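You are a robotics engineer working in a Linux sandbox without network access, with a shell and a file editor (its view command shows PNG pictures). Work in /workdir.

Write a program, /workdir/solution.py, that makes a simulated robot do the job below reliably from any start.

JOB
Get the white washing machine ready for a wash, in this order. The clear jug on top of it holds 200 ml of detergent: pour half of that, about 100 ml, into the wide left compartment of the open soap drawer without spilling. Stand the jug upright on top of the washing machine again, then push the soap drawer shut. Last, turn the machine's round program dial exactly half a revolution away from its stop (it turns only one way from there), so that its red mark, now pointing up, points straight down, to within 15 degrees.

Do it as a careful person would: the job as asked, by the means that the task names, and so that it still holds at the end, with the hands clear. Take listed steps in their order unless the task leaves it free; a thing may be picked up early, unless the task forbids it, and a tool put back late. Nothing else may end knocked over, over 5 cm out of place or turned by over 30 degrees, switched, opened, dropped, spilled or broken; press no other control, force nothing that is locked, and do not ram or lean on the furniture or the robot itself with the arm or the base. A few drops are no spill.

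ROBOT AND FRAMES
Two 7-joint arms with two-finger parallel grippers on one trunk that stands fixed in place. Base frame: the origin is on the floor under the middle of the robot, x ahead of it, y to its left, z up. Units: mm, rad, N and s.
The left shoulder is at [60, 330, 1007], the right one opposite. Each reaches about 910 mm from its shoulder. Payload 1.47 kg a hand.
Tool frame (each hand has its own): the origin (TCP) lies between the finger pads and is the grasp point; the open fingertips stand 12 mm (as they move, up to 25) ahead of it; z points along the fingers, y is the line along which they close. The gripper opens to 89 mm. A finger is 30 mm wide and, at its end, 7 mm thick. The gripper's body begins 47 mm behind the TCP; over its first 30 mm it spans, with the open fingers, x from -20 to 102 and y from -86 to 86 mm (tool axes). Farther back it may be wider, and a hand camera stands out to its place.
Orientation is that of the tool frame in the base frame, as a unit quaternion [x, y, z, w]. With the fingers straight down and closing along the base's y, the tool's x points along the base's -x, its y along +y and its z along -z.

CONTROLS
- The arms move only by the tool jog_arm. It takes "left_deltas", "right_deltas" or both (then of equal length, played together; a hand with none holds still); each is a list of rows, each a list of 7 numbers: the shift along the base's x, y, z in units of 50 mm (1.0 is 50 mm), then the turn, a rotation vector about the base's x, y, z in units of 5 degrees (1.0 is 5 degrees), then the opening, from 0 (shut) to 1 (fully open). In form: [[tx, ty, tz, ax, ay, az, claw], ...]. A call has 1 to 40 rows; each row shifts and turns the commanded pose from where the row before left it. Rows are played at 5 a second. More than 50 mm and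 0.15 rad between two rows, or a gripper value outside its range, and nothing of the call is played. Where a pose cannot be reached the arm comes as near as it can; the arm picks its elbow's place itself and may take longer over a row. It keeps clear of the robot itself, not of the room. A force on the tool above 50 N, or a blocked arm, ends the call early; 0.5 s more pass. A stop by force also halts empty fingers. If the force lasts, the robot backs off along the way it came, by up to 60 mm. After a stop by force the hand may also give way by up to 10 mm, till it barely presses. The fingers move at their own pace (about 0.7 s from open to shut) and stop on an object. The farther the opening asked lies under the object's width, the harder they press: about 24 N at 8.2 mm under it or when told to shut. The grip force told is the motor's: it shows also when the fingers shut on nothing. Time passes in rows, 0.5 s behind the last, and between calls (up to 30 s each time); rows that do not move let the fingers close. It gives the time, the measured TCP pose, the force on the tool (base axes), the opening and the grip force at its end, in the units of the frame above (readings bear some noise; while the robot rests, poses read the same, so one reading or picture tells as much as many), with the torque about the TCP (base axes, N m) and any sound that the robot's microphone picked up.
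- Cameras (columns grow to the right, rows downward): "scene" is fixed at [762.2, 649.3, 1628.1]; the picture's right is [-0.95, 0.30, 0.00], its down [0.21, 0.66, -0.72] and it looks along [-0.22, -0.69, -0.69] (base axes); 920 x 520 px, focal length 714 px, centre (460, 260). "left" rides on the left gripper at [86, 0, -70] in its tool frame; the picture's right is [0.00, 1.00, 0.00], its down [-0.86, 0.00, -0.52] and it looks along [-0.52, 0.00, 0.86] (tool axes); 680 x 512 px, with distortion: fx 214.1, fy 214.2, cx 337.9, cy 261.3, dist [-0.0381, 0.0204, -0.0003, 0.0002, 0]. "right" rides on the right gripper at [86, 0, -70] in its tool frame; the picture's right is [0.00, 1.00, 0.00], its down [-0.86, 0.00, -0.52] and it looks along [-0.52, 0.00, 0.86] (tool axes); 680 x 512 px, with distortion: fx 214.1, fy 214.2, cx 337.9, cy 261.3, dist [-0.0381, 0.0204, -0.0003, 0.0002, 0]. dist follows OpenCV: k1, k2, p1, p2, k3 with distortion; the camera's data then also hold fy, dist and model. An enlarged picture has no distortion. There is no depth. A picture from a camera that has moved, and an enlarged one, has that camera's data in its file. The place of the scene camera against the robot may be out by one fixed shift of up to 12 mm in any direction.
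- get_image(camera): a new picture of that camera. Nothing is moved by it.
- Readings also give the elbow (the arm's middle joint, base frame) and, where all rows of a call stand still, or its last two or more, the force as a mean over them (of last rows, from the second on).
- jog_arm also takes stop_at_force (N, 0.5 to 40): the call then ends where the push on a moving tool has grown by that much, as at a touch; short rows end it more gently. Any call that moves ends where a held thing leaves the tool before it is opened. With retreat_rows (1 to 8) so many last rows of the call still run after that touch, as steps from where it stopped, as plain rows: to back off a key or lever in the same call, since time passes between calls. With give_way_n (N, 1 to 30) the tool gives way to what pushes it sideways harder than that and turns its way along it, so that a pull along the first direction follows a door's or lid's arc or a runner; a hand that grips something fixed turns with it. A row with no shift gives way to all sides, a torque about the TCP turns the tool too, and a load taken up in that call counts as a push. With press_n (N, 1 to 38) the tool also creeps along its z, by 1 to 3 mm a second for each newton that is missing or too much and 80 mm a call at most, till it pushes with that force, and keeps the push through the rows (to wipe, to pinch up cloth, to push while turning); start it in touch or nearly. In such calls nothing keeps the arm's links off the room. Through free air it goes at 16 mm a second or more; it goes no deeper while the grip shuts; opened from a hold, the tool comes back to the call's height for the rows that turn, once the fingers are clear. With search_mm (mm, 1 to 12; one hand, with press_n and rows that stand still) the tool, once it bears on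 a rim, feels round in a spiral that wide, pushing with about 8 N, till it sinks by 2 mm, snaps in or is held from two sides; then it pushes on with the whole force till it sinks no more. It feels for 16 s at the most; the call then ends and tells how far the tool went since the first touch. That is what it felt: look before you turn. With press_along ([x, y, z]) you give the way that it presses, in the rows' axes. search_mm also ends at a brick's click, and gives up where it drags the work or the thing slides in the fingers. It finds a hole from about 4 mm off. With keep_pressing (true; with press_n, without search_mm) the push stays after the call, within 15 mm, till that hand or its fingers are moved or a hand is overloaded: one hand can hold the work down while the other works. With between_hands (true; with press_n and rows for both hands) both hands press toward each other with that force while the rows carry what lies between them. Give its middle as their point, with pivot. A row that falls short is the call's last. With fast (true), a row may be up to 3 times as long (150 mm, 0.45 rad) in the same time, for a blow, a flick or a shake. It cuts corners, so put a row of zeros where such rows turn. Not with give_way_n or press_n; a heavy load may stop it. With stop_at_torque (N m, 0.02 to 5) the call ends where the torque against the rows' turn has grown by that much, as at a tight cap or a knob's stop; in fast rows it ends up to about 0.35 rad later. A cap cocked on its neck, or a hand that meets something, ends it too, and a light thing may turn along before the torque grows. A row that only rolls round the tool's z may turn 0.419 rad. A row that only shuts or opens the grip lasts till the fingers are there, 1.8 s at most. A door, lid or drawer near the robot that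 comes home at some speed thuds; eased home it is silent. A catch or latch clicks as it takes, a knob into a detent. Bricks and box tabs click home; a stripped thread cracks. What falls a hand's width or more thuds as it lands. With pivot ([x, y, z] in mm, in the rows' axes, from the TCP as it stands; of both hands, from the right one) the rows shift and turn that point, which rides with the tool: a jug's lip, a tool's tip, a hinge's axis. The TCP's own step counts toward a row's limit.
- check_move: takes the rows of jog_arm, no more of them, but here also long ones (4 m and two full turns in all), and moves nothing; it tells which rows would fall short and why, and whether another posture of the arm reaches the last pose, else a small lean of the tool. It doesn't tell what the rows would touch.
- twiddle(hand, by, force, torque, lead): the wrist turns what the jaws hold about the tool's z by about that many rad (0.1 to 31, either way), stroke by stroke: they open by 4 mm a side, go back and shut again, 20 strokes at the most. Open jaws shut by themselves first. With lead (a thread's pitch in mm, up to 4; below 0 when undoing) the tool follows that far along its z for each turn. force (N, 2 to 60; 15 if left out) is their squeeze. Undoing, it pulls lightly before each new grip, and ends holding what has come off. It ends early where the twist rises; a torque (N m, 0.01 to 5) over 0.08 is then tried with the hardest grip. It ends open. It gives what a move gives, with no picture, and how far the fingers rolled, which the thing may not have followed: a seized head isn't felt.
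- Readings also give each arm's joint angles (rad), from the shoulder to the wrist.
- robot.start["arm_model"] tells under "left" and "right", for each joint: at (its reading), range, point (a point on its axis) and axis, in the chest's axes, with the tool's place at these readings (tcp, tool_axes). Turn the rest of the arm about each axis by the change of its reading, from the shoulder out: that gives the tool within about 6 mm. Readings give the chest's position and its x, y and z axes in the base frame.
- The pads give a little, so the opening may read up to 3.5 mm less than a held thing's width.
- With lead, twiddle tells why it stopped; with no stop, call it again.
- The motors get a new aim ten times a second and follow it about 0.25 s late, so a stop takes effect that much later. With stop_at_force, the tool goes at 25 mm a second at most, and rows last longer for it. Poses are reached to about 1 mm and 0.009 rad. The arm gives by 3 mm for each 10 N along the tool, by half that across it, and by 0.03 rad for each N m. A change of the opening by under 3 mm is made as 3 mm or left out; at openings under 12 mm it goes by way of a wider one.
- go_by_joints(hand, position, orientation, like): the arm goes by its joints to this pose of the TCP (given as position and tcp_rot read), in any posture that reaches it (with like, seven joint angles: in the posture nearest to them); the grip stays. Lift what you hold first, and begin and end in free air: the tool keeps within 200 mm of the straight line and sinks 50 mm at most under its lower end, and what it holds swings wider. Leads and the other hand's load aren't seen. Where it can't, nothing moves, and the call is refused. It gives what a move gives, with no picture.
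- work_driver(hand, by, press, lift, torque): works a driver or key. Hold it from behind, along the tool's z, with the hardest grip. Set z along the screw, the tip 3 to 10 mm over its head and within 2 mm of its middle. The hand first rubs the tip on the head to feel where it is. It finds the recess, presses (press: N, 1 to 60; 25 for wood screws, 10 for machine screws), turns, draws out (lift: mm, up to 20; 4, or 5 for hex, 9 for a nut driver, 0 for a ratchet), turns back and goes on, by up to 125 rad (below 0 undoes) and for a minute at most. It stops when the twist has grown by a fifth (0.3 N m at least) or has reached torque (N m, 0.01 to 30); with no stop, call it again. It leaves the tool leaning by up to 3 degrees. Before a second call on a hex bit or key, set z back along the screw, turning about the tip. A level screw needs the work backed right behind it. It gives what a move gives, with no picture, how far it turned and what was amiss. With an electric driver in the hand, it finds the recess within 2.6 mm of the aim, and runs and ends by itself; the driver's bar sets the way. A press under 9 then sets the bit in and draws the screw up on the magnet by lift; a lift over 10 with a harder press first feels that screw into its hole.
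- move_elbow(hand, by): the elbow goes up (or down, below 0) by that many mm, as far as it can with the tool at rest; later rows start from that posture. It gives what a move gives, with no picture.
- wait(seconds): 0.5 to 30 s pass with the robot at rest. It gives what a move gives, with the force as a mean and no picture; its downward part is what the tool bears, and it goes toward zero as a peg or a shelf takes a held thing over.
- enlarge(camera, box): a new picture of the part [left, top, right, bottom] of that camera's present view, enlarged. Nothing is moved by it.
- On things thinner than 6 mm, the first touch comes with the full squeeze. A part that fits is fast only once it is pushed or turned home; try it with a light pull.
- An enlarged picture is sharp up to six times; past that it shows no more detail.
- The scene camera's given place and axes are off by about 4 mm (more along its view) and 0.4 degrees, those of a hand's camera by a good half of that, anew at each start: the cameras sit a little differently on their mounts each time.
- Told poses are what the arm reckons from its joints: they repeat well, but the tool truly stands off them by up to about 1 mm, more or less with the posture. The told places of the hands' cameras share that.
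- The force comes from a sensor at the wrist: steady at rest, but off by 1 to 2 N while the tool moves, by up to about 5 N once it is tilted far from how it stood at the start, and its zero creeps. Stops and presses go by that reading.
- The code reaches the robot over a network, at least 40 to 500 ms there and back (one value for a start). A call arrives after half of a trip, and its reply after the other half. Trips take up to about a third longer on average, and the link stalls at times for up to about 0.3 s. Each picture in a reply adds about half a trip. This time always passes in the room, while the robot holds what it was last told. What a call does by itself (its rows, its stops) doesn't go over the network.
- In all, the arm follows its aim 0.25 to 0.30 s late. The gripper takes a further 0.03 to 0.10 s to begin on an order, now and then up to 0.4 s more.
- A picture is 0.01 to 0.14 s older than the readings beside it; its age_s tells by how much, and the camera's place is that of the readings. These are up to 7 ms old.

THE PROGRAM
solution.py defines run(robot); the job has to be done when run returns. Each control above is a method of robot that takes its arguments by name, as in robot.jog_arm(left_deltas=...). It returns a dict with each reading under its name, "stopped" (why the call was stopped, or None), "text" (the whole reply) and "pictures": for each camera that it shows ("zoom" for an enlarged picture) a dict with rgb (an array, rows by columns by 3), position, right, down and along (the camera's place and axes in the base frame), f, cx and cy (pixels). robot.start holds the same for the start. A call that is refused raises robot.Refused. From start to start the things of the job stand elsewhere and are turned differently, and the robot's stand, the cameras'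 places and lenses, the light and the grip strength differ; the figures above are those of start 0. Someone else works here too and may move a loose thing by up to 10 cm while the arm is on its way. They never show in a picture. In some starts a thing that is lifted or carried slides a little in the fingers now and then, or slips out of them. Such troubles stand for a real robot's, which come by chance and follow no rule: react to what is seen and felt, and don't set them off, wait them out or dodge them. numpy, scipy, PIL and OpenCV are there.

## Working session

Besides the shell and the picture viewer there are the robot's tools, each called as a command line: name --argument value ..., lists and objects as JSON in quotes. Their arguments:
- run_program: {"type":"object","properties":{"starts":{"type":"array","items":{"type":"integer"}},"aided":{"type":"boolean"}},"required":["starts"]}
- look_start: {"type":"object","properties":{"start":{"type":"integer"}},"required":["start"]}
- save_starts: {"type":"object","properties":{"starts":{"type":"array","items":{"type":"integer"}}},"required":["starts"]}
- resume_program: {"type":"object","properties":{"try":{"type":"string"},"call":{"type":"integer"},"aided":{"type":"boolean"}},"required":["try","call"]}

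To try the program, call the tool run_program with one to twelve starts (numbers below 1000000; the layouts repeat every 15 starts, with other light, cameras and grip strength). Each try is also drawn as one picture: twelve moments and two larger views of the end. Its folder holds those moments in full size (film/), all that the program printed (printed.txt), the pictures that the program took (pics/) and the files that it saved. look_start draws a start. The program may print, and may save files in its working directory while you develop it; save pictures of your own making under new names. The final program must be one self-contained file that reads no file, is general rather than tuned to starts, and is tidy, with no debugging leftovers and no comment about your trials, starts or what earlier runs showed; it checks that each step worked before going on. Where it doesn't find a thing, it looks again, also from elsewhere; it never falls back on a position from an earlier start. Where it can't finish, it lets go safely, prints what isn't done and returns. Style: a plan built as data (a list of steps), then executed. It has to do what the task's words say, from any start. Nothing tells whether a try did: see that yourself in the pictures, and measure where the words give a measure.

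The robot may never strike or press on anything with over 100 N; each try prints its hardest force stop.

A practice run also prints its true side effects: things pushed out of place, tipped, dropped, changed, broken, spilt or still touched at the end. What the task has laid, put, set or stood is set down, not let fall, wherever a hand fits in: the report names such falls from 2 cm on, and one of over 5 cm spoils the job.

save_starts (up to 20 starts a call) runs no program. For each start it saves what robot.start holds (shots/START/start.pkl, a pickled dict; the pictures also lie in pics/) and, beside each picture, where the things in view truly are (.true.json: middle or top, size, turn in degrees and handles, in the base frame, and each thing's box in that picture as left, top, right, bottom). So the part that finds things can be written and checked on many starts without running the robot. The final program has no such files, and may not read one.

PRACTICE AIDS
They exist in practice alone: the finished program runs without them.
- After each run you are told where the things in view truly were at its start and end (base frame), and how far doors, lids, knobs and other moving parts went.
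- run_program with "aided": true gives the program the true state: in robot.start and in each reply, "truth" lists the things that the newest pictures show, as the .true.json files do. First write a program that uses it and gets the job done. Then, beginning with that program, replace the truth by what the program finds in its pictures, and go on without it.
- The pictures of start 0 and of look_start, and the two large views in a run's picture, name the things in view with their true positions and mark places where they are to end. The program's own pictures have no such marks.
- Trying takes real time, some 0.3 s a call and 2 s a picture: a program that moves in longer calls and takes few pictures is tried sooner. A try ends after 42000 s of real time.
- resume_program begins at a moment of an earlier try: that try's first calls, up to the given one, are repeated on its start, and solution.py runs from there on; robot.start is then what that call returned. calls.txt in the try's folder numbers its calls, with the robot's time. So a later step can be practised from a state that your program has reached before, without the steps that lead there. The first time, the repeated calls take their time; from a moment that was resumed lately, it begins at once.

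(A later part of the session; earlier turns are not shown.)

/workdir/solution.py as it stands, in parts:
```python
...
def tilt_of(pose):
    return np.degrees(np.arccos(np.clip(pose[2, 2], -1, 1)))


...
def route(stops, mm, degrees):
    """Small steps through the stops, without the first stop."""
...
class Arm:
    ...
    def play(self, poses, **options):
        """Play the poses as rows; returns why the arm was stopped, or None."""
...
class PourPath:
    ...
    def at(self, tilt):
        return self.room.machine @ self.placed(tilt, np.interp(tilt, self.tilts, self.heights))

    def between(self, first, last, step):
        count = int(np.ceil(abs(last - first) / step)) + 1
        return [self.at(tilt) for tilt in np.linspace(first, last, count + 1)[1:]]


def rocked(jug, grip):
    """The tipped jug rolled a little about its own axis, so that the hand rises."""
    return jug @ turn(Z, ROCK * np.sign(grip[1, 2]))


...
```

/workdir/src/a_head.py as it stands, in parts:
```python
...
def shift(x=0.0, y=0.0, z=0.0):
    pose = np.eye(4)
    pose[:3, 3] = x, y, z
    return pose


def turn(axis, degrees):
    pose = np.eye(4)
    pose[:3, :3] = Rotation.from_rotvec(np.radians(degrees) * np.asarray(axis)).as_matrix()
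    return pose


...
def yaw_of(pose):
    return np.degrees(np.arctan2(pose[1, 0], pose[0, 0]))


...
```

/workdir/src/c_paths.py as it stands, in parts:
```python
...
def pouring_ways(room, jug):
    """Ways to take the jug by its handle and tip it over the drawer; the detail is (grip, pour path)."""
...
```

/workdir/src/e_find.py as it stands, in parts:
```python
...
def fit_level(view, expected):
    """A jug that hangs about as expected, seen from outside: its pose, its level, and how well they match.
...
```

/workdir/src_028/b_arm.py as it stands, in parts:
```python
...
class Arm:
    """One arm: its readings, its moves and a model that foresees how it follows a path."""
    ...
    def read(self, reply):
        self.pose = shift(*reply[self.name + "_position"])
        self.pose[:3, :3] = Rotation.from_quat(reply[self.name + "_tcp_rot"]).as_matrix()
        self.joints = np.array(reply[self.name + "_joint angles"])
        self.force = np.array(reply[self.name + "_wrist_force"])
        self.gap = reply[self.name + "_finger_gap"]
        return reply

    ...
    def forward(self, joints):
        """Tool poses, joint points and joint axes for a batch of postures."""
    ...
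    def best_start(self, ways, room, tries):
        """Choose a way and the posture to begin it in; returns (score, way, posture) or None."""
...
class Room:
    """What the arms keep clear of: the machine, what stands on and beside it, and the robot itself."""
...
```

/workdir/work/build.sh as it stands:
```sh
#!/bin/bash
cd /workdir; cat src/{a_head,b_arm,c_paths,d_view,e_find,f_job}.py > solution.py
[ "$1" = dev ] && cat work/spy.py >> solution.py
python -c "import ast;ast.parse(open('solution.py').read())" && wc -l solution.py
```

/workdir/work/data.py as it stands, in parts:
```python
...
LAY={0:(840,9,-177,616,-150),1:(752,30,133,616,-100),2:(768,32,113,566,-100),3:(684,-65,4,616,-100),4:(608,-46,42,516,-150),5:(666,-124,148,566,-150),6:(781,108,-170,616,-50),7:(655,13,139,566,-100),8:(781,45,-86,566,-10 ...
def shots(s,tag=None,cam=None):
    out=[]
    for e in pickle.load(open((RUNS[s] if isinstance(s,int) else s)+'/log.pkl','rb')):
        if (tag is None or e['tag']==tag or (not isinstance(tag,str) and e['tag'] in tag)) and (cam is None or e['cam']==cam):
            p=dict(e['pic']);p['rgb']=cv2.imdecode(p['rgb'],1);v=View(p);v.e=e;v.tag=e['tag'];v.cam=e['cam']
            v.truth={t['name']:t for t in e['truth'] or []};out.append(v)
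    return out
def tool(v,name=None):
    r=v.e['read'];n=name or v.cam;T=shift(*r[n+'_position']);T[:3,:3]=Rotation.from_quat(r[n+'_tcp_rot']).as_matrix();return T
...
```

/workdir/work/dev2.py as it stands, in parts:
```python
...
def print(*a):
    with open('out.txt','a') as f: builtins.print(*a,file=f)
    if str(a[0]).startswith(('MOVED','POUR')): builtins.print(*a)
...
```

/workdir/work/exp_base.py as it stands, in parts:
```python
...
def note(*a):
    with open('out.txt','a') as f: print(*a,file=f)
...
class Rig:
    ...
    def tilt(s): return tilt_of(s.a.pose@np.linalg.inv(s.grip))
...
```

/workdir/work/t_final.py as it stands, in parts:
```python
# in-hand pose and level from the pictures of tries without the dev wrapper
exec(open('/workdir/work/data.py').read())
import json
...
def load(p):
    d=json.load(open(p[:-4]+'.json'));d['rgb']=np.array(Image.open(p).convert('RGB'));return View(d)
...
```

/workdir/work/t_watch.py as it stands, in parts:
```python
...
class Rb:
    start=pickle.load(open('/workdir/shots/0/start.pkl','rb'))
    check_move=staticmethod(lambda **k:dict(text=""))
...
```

```bash
cd /workdir; cat > work/t_pitch.py <<'E'
exec(open('/workdir/work/data.py').read())
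class Rb:
    start=pickle.load(open('/workdir/shots/0/start.pkl','rb'))
    check_move=staticmethod(lambda **k:dict(text=""))
arms=[Arm(Rb,'left'),Arm(Rb,'right')];arms[0].other,arms[1].other=arms[1],arms[0]
PK=np.array([-1.1,-0.88,0.07,2.12,0.06,1.89,0.53])
def put(a,q): a.joints=q;a.pose=a.forward(q[None])[0][0]
def pitch(g): return round(np.degrees(np.arcsin(-g[2,2])))
def swing(g): return round(180-abs(np.degrees(np.arctan2(g[1,2],g[0,2]))))
for k in range(15):
    x,y,yaw,xf,ym=LAY[k]
    for a in arms: put(a,PK)
    room=Room(shift(xf,ym),160,[[(max(285,x-xf+75),-298,0),(550,298,1160)],[(180,-110,0),(275,2,905)]])
    jug=shift(x,y,850)@turn(Z,yaw)
    W=pouring_ways(room,jug);o=[]
    for p in (12,24):
        V=[w for w in W if pitch(w.detail[0])==p]
        R=[(*r,a) for a in arms if V and (r:=a.best_start(V,room,40))]
        if R:
            sc,w,q,a=max(R,key=lambda r:r[0]);o.append(f"p{p} {a.name} {sc:.2f} b{w.detail[1].bearing} s{swing(w.detail[0])}")
        else: o.append(f"p{p} none")
    print(k,*o,sep=' | ')
E
python work/t_pitch.py; cat src/b_arm.py | sed -n 60,204p
```

```text
0 | p12 right 0.31 b180 s80 | p24 right 0.57 b180 s80
1 | p12 left 0.34 b180 s80 | p24 left 0.62 b90 s80
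2 | p12 left 0.27 b145 s80 | p24 left 0.60 b180 s80
3 | p12 none | p24 none
4 | p12 left -0.52 b70 s80 | p24 left 0.21 b115 s80
5 | p12 right 0.33 b180 s80 | p24 right 0.58 b180 s80
6 | p12 left 0.26 b180 s80 | p24 left 0.57 b180 s80
7 | p12 right 0.35 b180 s80 | p24 left 0.58 b180 s80
8 | p12 left -0.12 b215 s80 | p24 right 0.52 b270 s80
9 | p12 left 0.29 b145 s80 | p24 left 0.54 b145 s80
10 | p12 left 0.04 b90 s80 | p24 left 0.55 b90 s70
11 | p12 left 0.02 b90 s60 | p24 left 0.52 b180 s80
12 | p12 left -0.01 b180 s80 | p24 left 0.32 b215 s80
13 | p12 right -0.40 b290 s80 | p24 right 0.15 b270 s80
14 | p12 right 0.30 b180 s80 | p24 left 0.60 b180 s80
        self.goal = self.pose
        distance, angle = apart(self.pose, poses[-1])
        if stopped or distance > 8 or angle > 3:
            raise Unfinished(f"the {self.name} hand did not get where it was sent ({stopped or 'out of reach'})")

    def move(self, *stops, mm=35.0, degrees=7.0):
        self.follow(route([self.goal, *stops], mm, degrees))

    def set_opening(self, opening):
        self.opening = opening
        self.play([self.goal] * 5)

    def forward(self, joints):
        """Tool poses, joint points and joint axes for a batch of postures."""
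        rot, origin = np.tile(np.eye(3), (len(joints), 1, 1)), np.zeros((len(joints), 3))
        points, axes = [], []
        for point, axis, angle in zip(self.points, self.axes, (joints - self.zero).T):
            points.append(rot @ point + origin)
            axes.append(rot @ axis)
            skew = np.cross(np.eye(3), axis)
            rot = rot @ (np.eye(3) + np.sin(angle)[:, None, None] * skew
                         + (1 - np.cos(angle))[:, None, None] * (skew @ skew))
            origin = points[-1] - rot @ point
        poses = np.tile(np.eye(4), (len(joints), 1, 1))
        poses[:, :3, :3], poses[:, :3, 3] = rot, origin
        return poses @ self.tool, np.stack(points, 1), np.stack(axes, 1)

    def solve(self, goals, joints, rounds):
        """Least-motion inverse kinematics, as the arm's own; returns postures and which arrived."""
        for left in range(rounds, -1, -1):
            poses, points, axes = self.forward(joints)
            error = np.c_[(goals[:, :3, 3] - poses[:, :3, 3]) / 300,
                          np.cross(poses[:, :3, :3], goals[:, :3, :3], axis=1).sum(2) / 2]
            if not left:
                facing = np.einsum("nij,nij->n", poses[:, :3, :3], goals[:, :3, :3]) > 2
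                return joints, facing & (np.linalg.norm(error, axis=1) < 0.006)
            jacobian = np.concatenate([np.cross(axes, poses[:, None, :3, 3] - points) / 300, axes], 2)
            gram = jacobian.transpose(0, 2, 1) @ jacobian + 1e-3 * np.eye(6)
            step = (jacobian @ np.linalg.solve(gram, error[..., None]))[..., 0]
            step /= np.maximum(1, np.abs(step).max(1, keepdims=True) / 0.4)
            joints = np.clip(joints + step, self.low, self.high)

    def spheres(self, joints):
        """Centres and radii of spheres round the links and the hand; the upper arm comes first."""
        poses, points, _ = self.forward(joints)
        shoulder, elbow, wrist = points[:, 1], points[:, 3], points[:, 5]
        links = [(shoulder + elbow) / 2, elbow, (2 * elbow + wrist) / 3, (elbow + 2 * wrist) / 3, wrist]
        hand = HAND_SPHERES[:, :3] @ poses[:, :3, :3].transpose(0, 2, 1) + poses[:, None, :3, 3]
        return np.concatenate([np.stack(links, 1), hand], 1), np.r_[85, 100, 80, 60, 80, HAND_SPHERES[:, 3]]

    def ease(self, joints, room):
        """How easy each posture is: 1 with ample room and joint travel, 0 or less where it is unfit."""
        centres, radii = self.spheres(joints)
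        base = self.points[0]
        column = np.array([[(*(base[:2] - 45), 700), (*(base[:2] + 45), base[2] + 40)]])
        others = np.vstack([self.other.points[0], self.other.spheres(self.other.joints[None])[0][0, :7]])
        between = np.linalg.norm(centres[:, :, None] - others, axis=-1) - radii[:, None] - OTHER_ARM_RADII
        clear = np.minimum.reduce([(room.distance(centres) - radii).min(1), between.min((1, 2)),
                                   (box_distance(centres[:, 3:], column) - radii[3:]).min(1) - 25])
        travel = np.minimum(joints - self.low, self.high - joints).min(1)
        bent = joints[:, 3] - 0.6
        return np.minimum.reduce([(clear - 4) / 25, (travel - 0.1) / 0.45, bent / 0.55, np.ones(len(joints))])

    def foresee(self, paths, joints, room):
        """Follow a batch of paths from these postures; returns the last postures and the least ease."""
        joints, least = joints.copy(), self.ease(joints, room)
        for goals in paths.transpose(1, 0, 2, 3):
            live = np.flatnonzero(least > 0)
            if not len(live):
                break
            new, arrived = self.solve(goals[live], joints[live], 3)
            calm = (0.7 - np.abs(new - joints[live]).max(1)) / 0.35
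            least[live] = np.where(arrived, np.minimum.reduce([least[live], calm, self.ease(new, room)]), -1)
            joints[live] = new
        return joints, least

    def can_follow(self, stops, room):
        """Whether the arm gets through the stops from where it is, by the model and by the robot's own check."""
        path = np.array(route([self.pose, *stops], 30, 8))
        if self.foresee(path[None], self.joints[None], room)[1][0] <= 0:
            return False
        rows = self.rows(stops[::-1][::len(stops) // 41 + 1][::-1])
        return "short" not in self.robot.check_move(**{self.name + "_deltas": rows})["text"]

    def best_start(self, ways, room, tries):
        """Choose a way and the posture to begin it in; returns (score, way, posture) or None."""
        paths = [route([way.stops[0], *way.stops], 30, 8) for way in ways]
        length = max(map(len, paths))
        paths = np.array([path + path[-1:] * (length - len(path)) for path in paths])
        index = np.repeat(np.arange(len(paths)), tries)
        seeds = np.random.default_rng(0).uniform(0.8 * self.low + 0.2 * self.high,
                                                 0.2 * self.low + 0.8 * self.high, (len(index), 7))
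        joints, arrived = self.solve(paths[index, 0], seeds, 25)
        index, joints = index[arrived], joints[arrived]
        if not len(index):
            return None
        least = self.foresee(paths[index], joints, room)[1]
        for share in np.linspace(0.1, 0.9, 9):
            least[self.ease(self.joints + share * (joints - self.joints), room) < -0.6] = -1
        merits = np.array([way.merit for way in ways])[index] - 0.02 * np.abs(joints - self.joints).sum(1)
        score = np.where(least > 0, np.sqrt(np.abs(least)) + merits, -np.inf)
        best = np.argmax(score)
        return (score[best], ways[index[best]], joints[best]) if least[best] > 0 else None

    def swing(self, pose, posture):
        """Go by the joints through free air; returns whether the hand got there."""
        try:
            reply = self.read(self.robot.go_by_joints(
                hand=self.name, position=pose[:3, 3].tolist(), like=posture.tolist(),
                orientation=Rotation.from_matrix(pose[:3, :3]).as_quat().tolist()))
        except self.robot.Refused:
            return False
        self.goal = self.pose
        if reply["stopped"]:
            raise Unfinished(f"the {self.name} arm was stopped on its way ({reply['stopped']})")
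        return apart(self.pose, pose)[0] < 10


class Room:
    """What the arms keep clear of: the machine, what stands on and beside it, and the robot itself."""

    def __init__(self, machine, slide, things=()):
        self.machine, self.slide, self.things = machine, slide, list(things)

    def beside(self, jug):
        """The same room with the jug in it."""
        parts = (apply(np.linalg.inv(self.machine) @ jug, points) for points in (JUG_SKIN, HANDLE))
        return Room(self.machine, self.slide, [*self.things, *([part.min(0) - 8, part.max(0) + 8] for part in parts)])

    def furniture(self):
        """The machine with the furniture in line with it, and the drawer's tray, panel and ledge."""
        face = -self.slide
        return np.array([[(0, -2000, 0), (DEPTH, 2000, TOP_Z)],
                         [(face, TRAY_WALLS[0], 730), (0, TRAY_WALLS[-1], TRAY_Z)],
                         [(face, PANEL_Y[0], 720), (face + PANEL_THICK, PANEL_Y[1], PANEL_Z)],
                         [(face - LEDGE_OUT, LEDGE_Y[0], 745), (face, LEDGE_Y[1], LEDGE_Z)]])

    def distance(self, points):
        keep_out = [[(-90, -2000, 0), (0, 2000, 680)],
                    [(20, -2000, 0), (DEPTH, -HALF_WIDTH - 10, 1130)],
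                    [(50, HALF_WIDTH + 250, 0), (DEPTH, 2000, 980)],
                    [(140, HALF_WIDTH + 60, 0), (DEPTH, 2000, 1060)],
                    [(310, -2000, 1230), (DEPTH, 2000, 2000)]]
        boxes = np.array([*self.furniture(), *keep_out, *self.things], float)
        return np.minimum(box_distance(apply(np.linalg.inv(self.machine), points), boxes), box_distance(points, STAND))
```

```bash
cd /workdir; work/build.sh dev
```

```text
1450 solution.py
```

run_program --starts '[35,50,52,59]'

```text
start 35: the program ran to its end; ended at 212 s after 109 calls; force stops 0; side effects: none; picture: runs/029_start35/film.png
truly, at the start (base frame, mm): water jug middle [645.0, -111.0, 925.0], turned 148.0 degrees; washing machine soap drawer middle [487.0, 35.0, 770.0], slid to 160.0 (shut 0.0, open 200.0); washing machine top top [845.0, -150.0, 850.0], turned -90.0 degrees; washing machine program dial middle [556.0, -145.0, 776.0], turned to 0.0 degrees (shut 0.0, open 315.0); washing machine power button middle [564.0, -300.0, 760.0], slid to -0.0 (shut 0.0, open 2.0)
truly, at the end (base frame, mm): water jug middle [643.0, -109.0, 925.0], turned 148.0 degrees; washing machine soap drawer middle [647.0, 35.0, 770.0], slid to -0.0 (shut 0.0, open 200.0); washing machine top top [845.0, -150.0, 850.0], turned -90.0 degrees; washing machine program dial middle [556.0, -145.0, 776.0], turned to 179.9 degrees (shut 0.0, open 315.0)
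truly, parts that move: washing machine soap drawer slides from 0 (shut) to 200 (open) mm: 160 at the start, -0 to 160 on the way, -0 at the end; washing machine program dial turns from 0 (shut) to 315 (open) degrees: 0 at the start, 0 to 179.9 on the way, 179.9 at the end; washing machine power button slides from 0 (shut) to 2 (open) mm: -0 at the start, -0 to -0 on the way, -0 at the end; small spray bottle trigger turns from 0 (shut) to 20 (open) degrees: -0 at the start, -0 to -0 on the way, -0 at the end; washing machine start button slides from 0 (shut) to 2 (open) mm: -0 at the start, -0 to -0 on the way, -0 at the end; towel warmer button slides from 0 (shut) to 3 (open) mm: -0 at the start, -0 to -0 on the way, -0 at the end; washing machine door turns from 0 (shut) to 130 (open) degrees: 0 at the start, 0 to 0 on the way, 0 at the end
About 105 ml of 203 ml were poured.
The washing machine is ready.

start 50: the program ran to its end; ended at 289 s after 129 calls; force stops 0; side effects: none; picture: runs/029_start50/film.png
truly, at the start (base frame, mm): water jug middle [645.0, -111.0, 925.0], turned 148.0 degrees; washing machine soap drawer middle [487.0, 35.0, 770.0], slid to 160.0 (shut 0.0, open 200.0); washing machine top top [845.0, -150.0, 850.0], turned -90.0 degrees; washing machine program dial middle [556.0, -145.0, 776.0], turned to 0.0 degrees (shut 0.0, open 315.0); washing machine power button middle [564.0, -300.0, 760.0], slid to -0.0 (shut 0.0, open 2.0)
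truly, at the end (base frame, mm): water jug middle [650.0, -107.0, 925.0], turned 147.0 degrees; washing machine soap drawer middle [647.0, 35.0, 770.0], slid to -0.0 (shut 0.0, open 200.0); washing machine top top [845.0, -150.0, 850.0], turned -90.0 degrees; washing machine program dial middle [556.0, -145.0, 776.0], turned to 179.7 degrees (shut 0.0, open 315.0)
truly, parts that move: washing machine soap drawer slides from 0 (shut) to 200 (open) mm: 160 at the start, -0 to 160 on the way, -0 at the end; washing machine program dial turns from 0 (shut) to 315 (open) degrees: 0 at the start, 0 to 179.7 on the way, 179.7 at the end; washing machine power button slides from 0 (shut) to 2 (open) mm: -0 at the start, -0 to -0 on the way, -0 at the end; small spray bottle trigger turns from 0 (shut) to 20 (open) degrees: -0 at the start, -0 to -0 on the way, -0 at the end; washing machine start button slides from 0 (shut) to 2 (open) mm: -0 at the start, -0 to -0 on the way, -0 at the end; towel warmer button slides from 0 (shut) to 3 (open) mm: -0 at the start, -0 to -0 on the way, -0 at the end; washing machine door turns from 0 (shut) to 130 (open) degrees: 0 at the start, 0 to 0 on the way, 0 at the end
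About 99 ml of 203 ml were poured.
The washing machine is ready.

start 52: the program ran to its end; ended at 240 s after 120 calls; force stops 0; side effects: none; picture: runs/029_start52/film.png
truly, at the start (base frame, mm): water jug middle [637.0, 29.0, 925.0], turned 139.0 degrees; washing machine soap drawer middle [487.0, 85.0, 770.0], slid to 160.0 (shut 0.0, open 200.0); washing machine top top [845.0, -100.0, 850.0], turned -90.0 degrees; washing machine program dial middle [556.0, -95.0, 776.0], turned to 0.0 degrees (shut 0.0, open 315.0)
truly, at the end (base frame, mm): water jug middle [634.0, 31.0, 925.0], turned 138.0 degrees; washing machine soap drawer middle [647.0, 85.0, 770.0], slid to -0.0 (shut 0.0, open 200.0); washing machine top top [845.0, -100.0, 850.0], turned -90.0 degrees; washing machine program dial middle [556.0, -95.0, 776.0], turned to 180.4 degrees (shut 0.0, open 315.0)
truly, parts that move: washing machine soap drawer slides from 0 (shut) to 200 (open) mm: 160 at the start, -0 to 160 on the way, -0 at the end; washing machine program dial turns from 0 (shut) to 315 (open) degrees: 0 at the start, 0 to 180.4 on the way, 180.4 at the end; small spray bottle trigger turns from 0 (shut) to 20 (open) degrees: -0 at the start, -0 to -0 on the way, -0 at the end; washing machine power button slides from 0 (shut) to 2 (open) mm: -0 at the start, -0 to -0 on the way, -0 at the end; towel warmer button slides from 0 (shut) to 3 (open) mm: -0 at the start, -0 to -0 on the way, -0 at the end; washing machine start button slides from 0 (shut) to 2 (open) mm: -0 at the start, -0 to -0 on the way, -0 at the end; washing machine door turns from 0 (shut) to 130 (open) degrees: 0 at the start, 0 to 0 on the way, 0 at the end
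About 107 ml of 200 ml were poured.
The washing machine is ready.

start 59: the program ran to its end; ended at 292 s after 128 calls; force stops 0; side effects: none; picture: runs/029_start59/film.png
truly, at the start (base frame, mm): water jug middle [673.0, 104.0, 925.0], turned 129.0 degrees; washing machine soap drawer middle [437.0, 135.0, 770.0], slid to 160.0 (shut 0.0, open 200.0); washing machine top top [795.0, -50.0, 850.0], turned -90.0 degrees; washing machine program dial middle [506.0, -45.0, 776.0], turned to 0.0 degrees (shut 0.0, open 315.0); towel warmer button middle [682.0, 400.0, 868.0], slid to -0.0 (shut 0.0, open 3.0)
truly, at the end (base frame, mm): water jug middle [673.0, 106.0, 925.0], turned 128.0 degrees; washing machine soap drawer middle [597.0, 135.0, 770.0], slid to -0.0 (shut 0.0, open 200.0); washing machine top top [795.0, -50.0, 850.0], turned -90.0 degrees; washing machine program dial middle [506.0, -45.0, 776.0], turned to 180.0 degrees (shut 0.0, open 315.0)
truly, parts that move: washing machine soap drawer slides from 0 (shut) to 200 (open) mm: 160 at the start, -0 to 160 on the way, -0 at the end; washing machine program dial turns from 0 (shut) to 315 (open) degrees: 0 at the start, 0 to 180 on the way, 180 at the end; towel warmer button slides from 0 (shut) to 3 (open) mm: -0 at the start, -0 to -0 on the way, -0 at the end; small spray bottle trigger turns from 0 (shut) to 20 (open) degrees: -0 at the start, -0 to -0 on the way, -0 at the end; washing machine power button slides from 0 (shut) to 2 (open) mm: -0 at the start, -0 to -0 on the way, -0 at the end; towel warmer lid turns from 0 (shut) to 95 (open) degrees: -0 at the start, -0 to -0 on the way, -0 at the end; washing machine start button slides from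 0 (shut) to 2 (open) mm: -0 at the start, -0 to -0 on the way, -0 at the end; washing machine door turns from 0 (shut) to 130 (open) degrees: 0 at the start, 0 to 0 on the way, 0 at the end
About 99 ml of 201 ml were poured.
The washing machine is ready.
```

```bash
cd /workdir; python work/rep.py 029; grep -v "^      F" runs/029_start52/out.txt | sed -n 1,200p | grep -E "tilt|drain|measure|slide" | cut -c1-170
```

```text
35: 200q62 203q77 =202 h(0.17,-1.24,0.33) h(0.46,-0.11,0.33) TIP78.11 96q64 98q79 =97 h(0.38,-0.60,0.34) h(0.25,-0.46,0.34) down0.7 blue0.93 slide-4.00 dq1.04 m-0.06 dq0.98 m87.17 dq0.98 m179.79 t212.2
50: 214q74 203q77 =202 h(-9.03,3.78,0.51) slid h(-2.84,3.80,0.42) h(-4.35,3.72,0.49) slid h(1.91,-1.78,0.33) TIP78.08 135q77 129q74 =129 h(0.19,-0.10,0.48) h(-0.58,-0.31,0.36) TIP79.72 109q76 104q72 =104 h(-1.29,0.84,0.47) h(-0.88,0.30,0.53) down5.94 blue1.00 slide4.00 dq0.97 m0.23 dq0.91 m87.28 dq0.98 m179.55 t288.9
52: 230q53 199q65 200q65 =199 h(1.51,-0.52,0.37) h(0.71,-0.27,0.37) TIP78.35 95q55 92q67 =92 h(0.82,-0.32,0.37) h(0.26,-1.20,0.43) down1.55 blue0.79 slide-6.00 refused dq0.90 m-0.94 dq0.89 m87.73 dq0.92 m-179.41 t239.6
59: 208q68 201q62 =200 h(-0.66,0.38,0.42) h(-1.34,1.28,0.32) TIP78.27 125q71 120q67 =120 h(-1.36,1.42,0.38) h(-1.00,1.26,0.32) TIP79.35 106q70 102q65 =101 h(-0.52,0.88,0.38) h(-0.48,-0.67,0.44) down3.44 blue1.00 slide0.00 dq1.01 m-0.58 dq0.99 m87.84 dq1.04 m-179.65 t292.2
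 15 t9 see_jug  [647.7  13.  850. ] yaw 139.0 tilt 0.0 
 24 t26 refit_jug  ([654.   18.1 850. ] yaw 140.3 tilt 0.0, 0.66) 
 26 t29 refit_jug  ([654.1  17.9 850. ] yaw 140.4 tilt 0.0, 0.63) 
 28 t30 refit_jug  ([654.4  17.6 850. ] yaw 139.9 tilt 0.0, 0.63) 
 32 t40 fit_level  [405.3 116.5 928.1] yaw 0.0 tilt 1.4 ml 230 q0.53 
   swing 33 right ['begin', 'level_readings', 'measure'] [ 0.8  -0.8  -1.49  1.86  0.47  2.36 -0.34] dq 0.52
 37 t53 fit_level  [415.9 133.7 940.8] yaw 0.1 tilt 3.8 ml 199 q0.65 
   swing 38 right ['begin', 'level_readings', 'measure'] [ 0.69 -0.96 -1.44  1.97  0.52  2.22 -1.73] dq 0.19
 42 t68 fit_level  [418.6 124.2 943.5] yaw 0.0 tilt 1.7 ml 200 q0.65 
 42 t68 measure  199.65 
 43 t68 fit_slide  (1.51, -0.52, 0.37) 
 43 t68 follow_slide  False 
      tilt ['carry', 'tip_to'] 67.6 [-1.63 -0.81  2.25  1.52 -0.19  2.1   1.07] 79.5
 45 t80 fit_slide  (0.71, -0.27, 0.37) 
      tilt ['carry', 'tip_to'] 78.4 [-1.76 -0.91  2.3   1.37 -0.21  2.19  0.85] 86.1
      tilt ['carry', 'drain'] 78.34 [-1.74 -0.78  2.3   1.48 -0.2   2.09  0.86] 87.8
      tilt ['carry', 'drain'] 78.66 [-1.76 -0.9   2.31  1.37 -0.22  2.19  0.85] 93.0
      tilt ['carry', 'tip_to'] 11.49 [-0.94 -0.47  1.84  1.88 -0.38  1.91  2.02] 105.2
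      tilt ['carry', 'tip_to'] 0.07 [-0.87 -0.48  1.79  1.93 -0.42  1.84  2.2 ] 106.9
 52 t107 drain (78.35) None 
 53 t107 fit_level  [411.4 127.5 951.4] yaw 0.0 tilt 0.8 ml 95 q0.55 
   swing 54 right ['begin', 'level_readings', 'measure'] [ 0.83 -0.43 -1.72  1.81  0.5   2.53 -0.7 ] dq 0.89
   swing 57 right ['begin', 'level_readings', 'measure'] [ 0.46 -0.29 -1.57  1.92  0.61  2.47  2.44] dq 0.01
 61 t128 fit_level  [417.1 126.6 942.3] yaw 0.0 tilt 1.7 ml 92 q0.67 
 61 t128 measure  92.31 
 62 t128 fit_slide  (0.82, -0.32, 0.37) 
 62 t128 follow_slide  False 
 64 t136 fit_slide  (0.26, -1.20, 0.43) 
 64 t136 follow_slide  False 
    set down at [ 0.15 -0.71  1.55] grip [90.8  3.6 96.6] yaw -100.0 tilt 114.0
 70 t148 refit_jug  ([651.6  19.9 850. ] yaw 139.3 tilt 0.0, 0.64) 
 85 t178 seen_slide  -6.00 
 94 t193 fit_dial  ([568.8 -95.8 774.5] yaw -0.0 tilt 0.0, 0.90) 
105 t212 fit_dial  ([568.3 -95.2 775.7] yaw -0.0 tilt 0.0, 0.89) 
115 t229 fit_dial  ([568.3 -95.3 775.9] yaw -0.0 tilt 0.0, 0.92) 
```

```bash
cd /workdir; cat > /tmp/p.py <<'E'
exec(open('/workdir/work/data.py').read())
import re
from multiprocessing import Pool
def one(r):
    txt=open(r+'/out.txt').read()
    tips=re.findall(r'drain \((\S+)\)',txt);ms=re.findall(r'measure +(\d+)',txt)
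    if not tips: return ''
    o=[]
    for v in shots(r,'level_readings'):
        x=v.e['extra']
        if v.cam=='scene' or x['grip'] is None: continue
        T=tool(v,x['holder'])@np.linalg.inv(x['grip'])
        f=fit_level(v,T)
        if f.quality>0.55:
            z=T[:3,:3].T@f.pose[:3,2];o.append(f"({np.degrees(-z[0]):.1f},{np.degrees(z[1]):.1f})")
        g=x['grip'];last=f"{x['holder'][0]} b{yaw_of(T):.0f} p{np.degrees(np.arcsin(-g[2,2])):.0f} gap {v.e['read'][x['holder']+'_finger_gap']} F{v.e['read'][x['holder']+'_grip_force']}"
    return f"{r[5:]} {last} tips {tips} ml {ms} resid {[round(float(m)-(100+12.5*(80-float(t)))) for t,m in zip(tips,ms[1:])]} noseDown {' '.join(o)} slid {txt.count('follow_slide  True')}"
R=[r for r in sorted(glob.glob('runs/02[2-9]_*')) if os.path.exists(r+'/log.pkl')]
for o in Pool(2).map(one,R):
    if o: print(o)
E
time python /tmp/p.py
```

```text
022_start15 r b-180 p19 gap 11.6 F27.6 tips ['79.15', '81.06'] ml ['202', '128', '100'] resid [17, 13] noseDown (2.2,-5.1) (2.6,-5.1) (-0.0,-0.7) (0.1,-3.5) slid 2
022_start18 l b90 p24 gap 11.6 F28.4 tips ['79.15'] ml ['202', '104'] resid [-7] noseDown (1.8,0.1) (4.4,-0.9) (1.4,0.3) (3.0,-4.5) (3.8,-4.0) slid 1
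022_start22 l b-180 p24 gap 11.5 F27.8 tips ['79.37'] ml ['199', '101'] resid [-7] noseDown (1.6,0.8) (0.8,0.5) (0.8,-1.6) slid 0
022_start28 r b-116 p24 gap 11.7 F28.1 tips ['79.01', '79.60'] ml ['204', '113', '100'] resid [1, -5] noseDown (1.9,-0.0) (1.3,-0.1) (1.6,0.1) slid 0
023_start31 l b90 p22 gap 11.7 F25.6 tips ['79.38', '80.64'] ml ['199', '117', '100'] resid [9, 8] noseDown (2.0,-2.3) (2.2,-2.4) (0.8,-1.0) (0.8,-1.4) (1.1,-1.4) (0.5,-1.3) slid 1
023_start32 l b179 p24 gap 11.6 F24.6 tips ['79.30'] ml ['200', '106'] resid [-3] noseDown (2.2,1.0) (2.2,-0.2) slid 1
023_start34 l b114 p24 gap 11.5 F28.6 tips ['79.16'] ml ['202', '108'] resid [-3] noseDown (4.4,0.1) (2.0,-0.1) slid 0
023_start35 r b180 p12 gap 11.6 F27.9 tips ['79.08'] ml ['203', '84'] resid [-28] noseDown (1.8,0.7) (1.5,-0.4) slid 0
023_start36 r b180 p24 gap 11.5 F27.7 tips ['79.13'] ml ['202', '109'] resid [-2] noseDown (1.8,-0.6) (0.8,-0.1) (1.1,0.2) slid 0
023_start38 r b-115 p21 gap 11.6 F25.1 tips ['79.15', '79.79'] ml ['202', '114', '97'] resid [3, -6] noseDown (2.0,0.1) (2.2,3.2) (1.8,-0.4) slid 1
023_start39 l b145 p24 gap 11.5 F28.0 tips ['79.26'] ml ['201', '105'] resid [-4] noseDown (4.5,2.1) (1.6,0.9) (2.1,0.5) slid 0
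023_start40 l b89 p24 gap 11.7 F28.2 tips ['79.25'] ml ['201', '107'] resid [-2] noseDown (1.9,0.3) (2.4,-4.5) slid 1
023_start41 l b-179 p24 gap 11.7 F27.9 tips ['79.31'] ml ['200', '107'] resid [-2] noseDown (1.0,-2.4) (2.3,1.0) (2.7,1.7) slid 0
023_start42 r b-116 p24 gap 11.5 F27.7 tips ['79.43'] ml ['199', '71'] resid [-36] noseDown (1.7,2.3) (2.7,8.2) (3.1,8.0) slid 1
023_start44 l b179 p24 gap 11.6 F27.9 tips ['79.35'] ml ['200', '102'] resid [-6] noseDown (0.9,1.6) (1.6,0.8) (2.1,1.9) slid 0
023_start45 r b-180 p24 gap 11.5 F27.6 tips ['79.16'] ml ['202', '107'] resid [-4] noseDown (2.0,0.2) (1.0,-0.2) (1.6,-0.1) slid 0
025_start29 l b-179 p19 gap 11.5 F27.9 tips ['78.34', '79.70'] ml ['199', '120', '93'] resid [-1, -11] noseDown (2.1,1.1) (2.4,-2.6) (1.3,0.3) slid 1
025_start33 l b90 p24 gap 11.5 F27.9 tips ['78.33', '78.96'] ml ['199', '111', '101'] resid [-10, -12] noseDown (1.0,-1.4) (4.6,-2.3) (2.3,-1.2) (5.2,-2.5) (2.3,-1.2) (2.2,-1.3) slid 0
025_start34 l b114 p24 gap 11.5 F28.4 tips ['78.27', '79.44'] ml ['200', '119', '101'] resid [-3, -6] noseDown (2.2,-0.5) (2.0,-0.4) (2.0,-0.5) slid 0
025_start35 r b-180 p12 gap 11.6 F28.0 tips ['78.19'] ml ['201', '97'] resid [-26] noseDown (1.7,-0.6) (1.6,-0.4) slid 0
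025_start37 l b-180 p19 gap 11.5 F27.3 tips ['78.36', '79.49'] ml ['199', '117', '101'] resid [-4, -5] noseDown (2.9,-0.5) (1.5,-1.5) (1.4,-2.9) (2.2,-3.3) (1.3,-0.5) slid 2
025_start42 r b-90 p24 gap 11.5 F27.3 tips ['78.27'] ml ['200', '107'] resid [-15] noseDown (3.0,1.7) (2.4,1.3) slid 1
029_start35 r b180 p24 gap 11.6 F28.2 tips ['78.11'] ml ['202', '97'] resid [-27] noseDown (1.5,-0.4) (1.5,-0.4) slid 0
029_start50 r b180 p11 gap 11.9 F26.1 tips ['78.08', '79.72'] ml ['202', '129', '104'] resid [5, 0] noseDown (3.0,-10.1) (0.7,-0.1) (1.2,-1.2) slid 2
029_start52 l b-180 p24 gap 11.6 F28.0 tips ['78.35'] ml ['199', '92'] resid [-29] noseDown (2.5,2.3) (1.2,0.5) (0.9,1.7) slid 0
029_start59 l b179 p24 gap 11.6 F26.0 tips ['78.27', '79.35'] ml ['200', '120', '101'] resid [-2, -7] noseDown (1.9,-0.3) (2.1,-1.1) (1.8,-1.0) slid 0
real	1m36.488s
user	2m49.124s
sys	0m5.437s
```

```bash
cd /workdir; sed -n 30,52p runs/029_start35/calls.txt | cut -c1-200; ls work work/* | head -80; python - <<'E'
exec(open('/workdir/work/data.py').read())
for r in ('runs/029_start35','runs/029_start59'):
  for v in shots(r,('slide_in_hand','level_readings')):
    x=v.e['extra'];h=x['holder'];print(r,v.e['n'],v.tag,v.e['read']['time_s'],v.e['read'][h+'_wrist_force'],v.e['read'][h+'_wrist_torque'])
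E
```

```text
30 35.9 s jog_arm
31 41.7 s jog_arm
32 41.7 s enlarge
33 47.3 s go_by_joints
34 47.4 s check_move
35 50.1 s jog_arm
36 50.2 s enlarge
37 52.9 s jog_arm
38 55.5 s enlarge
39 64.5 s jog_arm
40 64.6 s enlarge
41 71.1 s jog_arm
42 72.7 s jog_arm
43 76.2 s wait
44 77.9 s jog_arm
45 81.4 s wait
46 90.0 s jog_arm
47 91.7 s jog_arm
48 91.7 s enlarge
49 96.5 s go_by_joints
50 96.6 s check_move
51 99.3 s jog_arm
52 99.4 s enlarge
work/base.py
work/build.sh
work/cal_drawer.py
work/cal_jug.py
work/col.py
work/data.py
work/dev2.py
work/dev_aided.py
work/dial_plan.py
work/dial_plan2.py
work/dial_plan3.py
work/dial_plan4.py
work/edit.py
work/exp_base.py
work/faultA.py
work/faultB.py
work/final_028.py
work/ikfit.py
work/kin.py
work/lib.py
work/m1.py
work/m2.py
work/m3.py
work/m4.py
work/ov0.png
work/ov1.png
work/ov2.png
work/overview.py
work/plan2.py
work/plan_test.py
work/reach.py
work/rep.py
work/rep.sh
work/spy.py
work/t.png
work/t_dial.py
work/t_final.py
work/t_hand.py
work/t_held.py
work/t_jug.py
work/t_level.py
work/t_machine.py
work/t_near.py
work/t_pitch.py
work/t_push.py
work/t_rest.py
work/t_roll.py
work/t_things.py
work/t_watch.py
work/tile.py
work/v1.py
work/v2.py
work/v3.py
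work/x1.py
work/x2.py

work:
base.py
build.sh
cal_drawer.py
cal_jug.py
col.py
data.py
dev2.py
dev_aided.py
dial_plan.py
dial_plan2.py
dial_plan3.py
dial_plan4.py
edit.py
exp_base.py
faultA.py
faultB.py
final_028.py
ikfit.py
kin.py
lib.py
m1.py
m2.py
m3.py
runs/029_start35 32 level_readings 41.7 [-0.7, 0.3, -3.5] [-0.03, 0.22, -0.03]
runs/029_start35 36 level_readings 50.1 [-0.6, 0.2, -3.1] [-0.08, 0.22, -0.02]
runs/029_start35 38 slide_in_hand 52.9 [-0.6, 0.2, -3.1] [-0.08, 0.23, -0.01]
runs/029_start35 40 slide_in_hand 64.5 [-0.4, 0.0, -3.2] [-0.04, -0.06, -0.04]
runs/029_start35 48 level_readings 91.7 [-0.5, 0.4, -2.3] [-0.07, 0.13, -0.02]
runs/029_start35 52 level_readings 99.3 [-0.5, 0.3, -2.2] [-0.08, 0.13, -0.01]
runs/029_start35 54 slide_in_hand 102.1 [-0.8, 0.2, -2.3] [-0.05, 0.11, -0.04]
runs/029_start35 56 slide_in_hand 111.4 [-0.4, 0.0, -2.4] [0.03, 0.07, 0.02]
runs/029_start59 32 level_readings 43.0 [-0.8, 1.4, -5.4] [0.15, 0.08, -0.13]
runs/029_start59 39 level_readings 61.1 [-0.9, 1.8, -5.4] [0.13, 0.08, -0.15]
runs/029_start59 41 slide_in_hand 65.5 [-1.0, 1.5, -5.5] [0.15, 0.07, -0.17]
runs/029_start59 43 slide_in_hand 77.7 [0.0, 0.0, -4.7] [0.16, 0.0, 0.03]
runs/029_start59 51 level_readings 105.9 [-1.1, 1.4, -4.6] [0.15, 0.0, -0.16]
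runs/029_start59 55 level_readings 115.6 [-1.1, 1.4, -4.7] [0.17, -0.01, -0.18]
runs/029_start59 57 slide_in_hand 119.8 [-0.7, 1.6, -4.9] [0.18, 0.01, -0.13]
runs/029_start59 59 slide_in_hand 132.0 [-0.2, 0.0, -3.7] [0.12, -0.08, -0.02]
runs/029_start59 67 level_readings 161.2 [-0.9, 1.6, -4.7] [0.18, -0.02, -0.15]
runs/029_start59 71 level_readings 171.6 [-1.0, 1.6, -4.5] [0.15, -0.01, -0.16]
runs/029_start59 73 slide_in_hand 175.9 [-0.7, 1.4, -4.6] [0.17, 0.0, -0.11]
runs/029_start59 75 slide_in_hand 185.9 [-1.0, 3.7, -4.8] [0.07, -0.28, -0.49]
```

```bash
cd /workdir; sed -n 1,60p src/b_arm.py; grep -h "      tilt" runs/029_start35/out.txt runs/029_start59/out.txt runs/029_start50/out.txt | cut -c1-140
```

```text
# -------------------------------------------------------------------------------------- arms

# Spheres (x, y, z, radius) round the hand in the tool frame.
HAND_SPHERES = np.array([(0, 0, -247, 56), (0, 0, -200, 50), (0, 0, -160, 52), (0, 0, -115, 52),
                         (0, 0, -85, 45), (0, 45, -60, 22), (0, -45, -60, 22), (86, 0, -75, 28),
                         (60, 0, -110, 20), (-40, 0, -96, 26)], float)
# The berth that is given to the other arm, from its shoulder to its hand.
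OTHER_ARM_RADII = np.array([140, 175, 145, 125, 105, 125, 100, 95], float)
# Boxes round the robot's own stand.
STAND = np.array([[(-200, -460, 0), (175, 460, 740)], [(-145, -45, 0), (-55, 45, 1900)]], float)


class Arm:
    """One arm: its readings, its moves and a model that foresees how it follows a path."""

    def __init__(self, robot, name):
        self.robot, self.name, self.other = robot, name, None
        self.side = 1.0 if name == "left" else -1.0
        model = robot.start["arm_model"][name]
        chest = np.array(robot.start["chest position"], float)
        self.zero = np.array(model["at"])
        self.low, self.high = np.array(model["range"]).T
        self.points = np.array(model["point"]) + chest
        self.axes = np.array(model["axis"]) / np.linalg.norm(model["axis"], axis=1)[:, None]
        self.tool = shift(*(model["tcp"] + chest))
        self.tool[:3, :3] = np.array(model["tool_axes"]).T
        self.read(robot.start)
        self.camera = np.linalg.inv(self.pose) @ View(robot.start["pictures"][name]).pose
        self.goal, self.opening, self.clicks = self.pose, 1.0, 0

    def read(self, reply):
        self.pose = shift(*reply[self.name + "_position"])
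        self.pose[:3, :3] = Rotation.from_quat(reply[self.name + "_tcp_rot"]).as_matrix()
        self.joints = np.array(reply[self.name + "_joint angles"])
        self.force = np.array(reply[self.name + "_wrist_force"])
        self.gap = reply[self.name + "_finger_gap"]
        return reply

    def rows(self, poses):
        return [[*map(float, (b[:3, 3] - a[:3, 3]) / 50), *map(float, np.degrees(rotation_between(a, b)) / 5),
                 self.opening] for a, b in zip([self.goal, *poses], poses)]

    def play(self, poses, **options):
        """Play the poses as rows; returns why the arm was stopped, or None."""
        for first in range(0, len(poses), 40):
            part = route([self.goal, poses[first]], 45, 8)[:-1] + list(poses[first:first + 40])
            for chunk in filter(None, (part[:-40], part[-40:])):
                reply = self.read(self.robot.jog_arm(**{self.name + "_deltas": self.rows(chunk)}, **options))
                self.goal = self.pose if reply["stopped"] else chunk[-1]
                self.clicks += reply["text"].count("click")
                if reply["stopped"]:
                    return reply["stopped"]
        return None

    def follow(self, poses):
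        """Play the poses in free air and make sure that the hand got there."""
        stopped = self.play(poses)
        self.goal = self.pose
      tilt ['carry', 'tip_to'] 67.51 [ 0.36  0.11  0.14  2.27  1.46  1.23 -1.07] 64.5
      tilt ['carry', 'tip_to'] 78.19 [ 0.33  0.23  0.12  2.16  1.43  1.33 -0.91] 71.1
      tilt ['carry', 'drain'] 78.33 [ 0.37  0.19  0.14  2.15  1.38  1.22 -0.78] 72.7
      tilt ['carry', 'drain'] 78.06 [ 0.33  0.22  0.13  2.17  1.44  1.32 -0.91] 77.9
      tilt ['carry', 'tip_to'] 11.77 [ 0.46 -0.41  0.33  2.54  1.68  0.7  -1.7 ] 90.0
      tilt ['carry', 'tip_to'] 0.28 [ 0.46 -0.41  0.38  2.55  1.82  0.62 -1.99] 91.7
      tilt ['carry', 'tip_to'] 67.92 [-1.38 -0.66  2.06  1.88 -0.2   1.98  1.1 ] 77.7
      tilt ['carry', 'tip_to'] 78.51 [-1.51 -0.74  2.13  1.77 -0.21  2.03  0.89] 84.5
      tilt ['carry', 'drain'] 78.21 [-1.48 -0.62  2.1   1.85 -0.22  1.96  0.9 ] 86.2
      tilt ['carry', 'drain'] 78.17 [-1.51 -0.74  2.13  1.77 -0.22  2.03  0.89] 91.6
      tilt ['carry', 'tip_to'] 11.7 [-0.45 -0.55  1.38  2.15 -0.34  1.86  1.97] 104.2
      tilt ['carry', 'tip_to'] 0.15 [-0.42 -0.62  1.36  2.2  -0.34  1.77  2.11] 105.9
      tilt ['carry', 'tip_to'] 67.7 [-1.37 -0.65  2.06  1.88 -0.2   1.98  1.11] 132.0
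      tilt ['carry', 'tip_to'] 79.49 [-1.54 -0.74  2.16  1.75 -0.22  2.04  0.88] 139.4
      tilt ['carry', 'drain'] 79.42 [-1.49 -0.62  2.11  1.84 -0.22  1.96  0.87] 141.3
      tilt ['carry', 'drain'] 79.34 [-1.55 -0.74  2.17  1.75 -0.23  2.05  0.89] 146.9
      tilt ['carry', 'tip_to'] 14.02 [-0.43 -0.46  1.38  2.13 -0.36  1.9   1.99] 159.3
      tilt ['carry', 'tip_to'] 0.27 [-0.39 -0.57  1.36  2.2  -0.38  1.78  2.15] 161.2
      tilt ['carry', 'tip_to'] 67.77 [ 0.4   0.02  0.16  2.38  1.64  1.07 -1.11] 66.7
      tilt ['carry', 'tip_to'] 0.63 [ 0.42 -0.42  0.41  2.6   2.17  0.69 -2.25] 76.1
      tilt ['carry', 'tip_to'] 67.34 [ 0.47 -0.05  0.14  2.43  1.74  0.94 -1.12] 85.4
      tilt ['carry', 'tip_to'] 78.57 [ 0.44  0.04  0.11  2.33  1.63  1.04 -0.9 ] 92.1
      tilt ['carry', 'drain'] 77.88 [ 0.48  0.01  0.15  2.31  1.55  0.89 -0.76] 93.9
      tilt ['carry', 'drain'] 78.04 [ 0.43  0.04  0.11  2.33  1.63  1.03 -0.9 ] 99.3
      tilt ['carry', 'tip_to'] 11.59 [ 0.5  -0.43  0.36  2.62  2.26  0.65 -2.13] 111.6
      tilt ['carry', 'tip_to'] 0.31 [ 0.44 -0.42  0.41  2.63  2.38  0.69 -2.42] 113.3
      tilt ['carry', 'tip_to'] 67.83 [ 0.47 -0.05  0.14  2.43  1.73  0.94 -1.11] 135.8
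      tilt ['carry', 'tip_to'] 79.99 [ 0.43  0.06  0.1   2.32  1.62  1.05 -0.88] 143.2
      tilt ['carry', 'drain'] 79.55 [ 0.47  0.03  0.14  2.29  1.54  0.91 -0.74] 144.9
      tilt ['carry', 'drain'] 79.86 [ 0.43  0.06  0.11  2.32  1.62  1.05 -0.88] 150.3
      tilt ['carry', 'tip_to'] 13.87 [ 0.52 -0.44  0.35  2.61  2.2   0.63 -2.04] 162.7
      tilt ['carry', 'tip_to'] 0.33 [ 0.44 -0.42  0.42  2.63  2.38  0.69 -2.42] 164.5
```

```bash
cd /workdir; cat work/t_roll.py | head -40; cat work/x2.py | head -70; cat work/exp_base.py | head -30
```

```text
np.set_printoptions(precision=2,suppress=True,linewidth=200)
def park(arm):
    arm.move(shift(170,arm.side*480,1170)@turn(Y,180)@turn(Z,arm.side*60))
def run(robot):
    arms={n:Arm(robot,n) for n in('left','right')}
    for a in arms.values(): park(a)
    a=arms['right'];room=Room(shift(1016,-150),0,[])
    g=shift(560,-145,1050)@aim(0,0)
    J,ok=a.solve(g[None],np.array([[1.35,1.13,-0.5,2.3,0.88,-1.05,0.48]]),40);print(J,ok)
    a.swing(g,J[0]);print(a.joints)
    ax=a.pose[:3,2]
    for name,step,n in(('small',4,22),('big',22,4)):
      for sg in(1,-1,-1,1):
        q0=a.joints.copy();p=a.pose.copy()
        r=a.read(robot.jog_arm(right_deltas=[[0,0,0,*(sg*step/5*ax),1.0]]*n))
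        P=np.array(route([p,p@turn(Z,sg*step*n)],30,4));f=a.foresee(P[None],q0[None],Room(shift(3000,0),0,[]))[0][0]
        print(name,sg,a.joints-q0,'model',f-q0,r['time_s'])
    q0=a.joints.copy()
    r=robot.twiddle(hand='right',by=3.14);a.read(r);print(r['text'][:900]);print(a.joints-q0)

def exp_pour(self):
    self.carry(route([self.held_jug(), self.pour.at(0)], 15, 4))
    self.tilt = 0.0
    a=self.holder;watcher=a.other
    _, watch = self.begin(watching_ways(watcher, self.held_jug()), self.room.beside(self.held_jug()), [watcher], tries=20)
    def look():
        jug=self.held_jug();around=round_jug(jug,15)
        self.eyes.close_up('scene',around);self.eyes.close_up(a.name,round_jug(jug,12))
        watcher.move(watch.stops[1]);fit_held_jug(self.eyes.close_up(watcher.name,around),jug,self.level,4);watcher.move(watch.stops[0])
    def w(n): return [round(self.robot.wait(seconds=0.5)[a.name+'_mean force'][2]/0.0098-w0) for _ in range(n)]
    look()
    roll=7*np.sign(self.grip[1,2])
    for t in (76,78,80,82):
        self.tip_to(t);w0=0;w0=w(1)[0];A=w(2)
        P=self.pour.at(t)
        self.carry(route([P,P@turn(Z,roll)],50,1.4));B=w(4)
        self.eyes.close_up('scene',round_jug(P,15));self.eyes.close_up(a.name,round_jug(self.held_jug(),12))
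        self.carry(route([P@turn(Z,roll),P],50,1.4));C=w(3)
        note('STAGE',t,'true',SPY[0].truth['water jug']['tilt'],'reck',round(tilt_of(self.held_jug()),1),A,B,C)
        self.tip_to(0);look()
Job.exp_pour=exp_pour;Job.look=None
PLAN[3:]=[('x',exp_pour),('s',Job.stand_jug)]
np.set_printoptions(precision=2,suppress=True,legacy='1.25',linewidth=200)
def note(*a):
    with open('out.txt','a') as f: print(*a,file=f)
class Mini(Arm):
    def __init__(s,robot,name):
        s.robot,s.name=robot,name;s.read(robot.start);s.goal,s.opening,s.clicks=s.pose,0.0,0
class Rig:
    def __init__(s,robot,name,machine,slide,bearing,side):
        s.robot=robot;s.a=Mini(robot,name);s.grip=handle_grip(side,80,24);s.pour=PourPath(Room(machine,slide),bearing);s.n=name
    def go(s,tilts): s.a.play([s.pour.at(t)@s.grip for t in tilts])
    def tilt(s): return tilt_of(s.a.pose@np.linalg.inv(s.grip))
    def w(s,sec=0.5):
        r=s.a.read(s.robot.wait(seconds=sec));s.t=r['time_s'];s.T=r[s.n+'_wrist_torque'];return r[s.n+'_mean force'][2]
    def shot(s,box=(370,230,660,440)):
        p=s.robot.enlarge(camera='scene',box=list(box));return [t['tilt'] for t in p['truth'] if t['name']=='water jug']
```

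```bash
cd /workdir; python - <<'E'
exec(open('/workdir/work/data.py').read())
D={}
for r in ('runs/029_start35','runs/029_start59','runs/029_start52'):
    v=[v for v in shots(r,'slide_in_hand')][1];x=v.e['extra'];T=tool(v)@np.linalg.inv(x['grip'])
    print(r,v.e['n'],x['holder'],tilt_of(T),v.e['read'].keys() if r.endswith('35') else '')
    import re
    sl=np.mean([float(m) for m in re.findall(r'fit_machine +\(\[.*? (\S+?) *\]',open(r+'/out.txt').read())])
    D[r[-2:]]=(x['holder'],x['grip'].round(6).tolist(),x['machine'].round(6).tolist(),float(sl),tool(v)[:3,3].tolist());print(sl)
open('work/x3_data.py','w').write('D='+repr(D)+'\n')
E
cat > work/x3.py <<'E'
def run(robot):
    name,grip,machine,slide,_=min(D.values(),key=lambda d:np.linalg.norm(np.array(robot.start[d[0]+'_position'])-d[4]))
    R=Rig(robot,name,np.array(machine),slide,180,1);R.grip=np.array(grip)
    def W(label,n=4,sec=1.0):
        f=[R.w(sec) for _ in range(n)];note(label,'tilt',round(R.tilt(),2),'t',R.t,f,'ml',[round((x-w0)/0.0098) for x in f])
    w0=0;w0=np.mean([R.w(1) for _ in range(3)]);W('68')
    def tip(a,b,step=0.5): R.a.play([p@R.grip for p in R.pour.between(a,b,step)])
    def rock(t):
        P=R.pour.at(t);Q=rocked(P,R.grip)
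        R.a.play([p@R.grip for p in route([P,Q],10,1.4)]);W('rolled');R.a.play([p@R.grip for p in route([Q,P],10,1.4)]);W('back')
    tip(68,78.2);W('78.2',8);rock(78.2);rock(78.2);W('long',4,5)
    tip(78.2,79.4);W('79.4');rock(79.4);rock(79.4)
    tip(79.4,68,1.2);W('68')
E
cat src/{a_head,b_arm,c_paths}.py work/exp_base.py work/x3_data.py work/x3.py > solution.py
```

```text
runs/029_start35 40 right 67.50892338883857 dict_keys(['stopped', 'time_s', 'left_position', 'left_tcp_rot', 'left_wrist_force', 'left_wrist_torque', 'left_finger_gap', 'left_grip_force', 'left_joint angles', 'left_elbow', 'right_position', 'right_tcp_rot', 'right_wrist_force', 'right_wrist_torque', 'right_finger_gap', 'right_grip_force', 'right_joint angles', 'right_elbow', "right joints allow a turn about the tool's z of", 'chest position', 'chest axes'])
159.5
runs/029_start59 43 left 67.92016855625909 
160.5
runs/029_start52 45 left 67.59672914226032 
159.0
```

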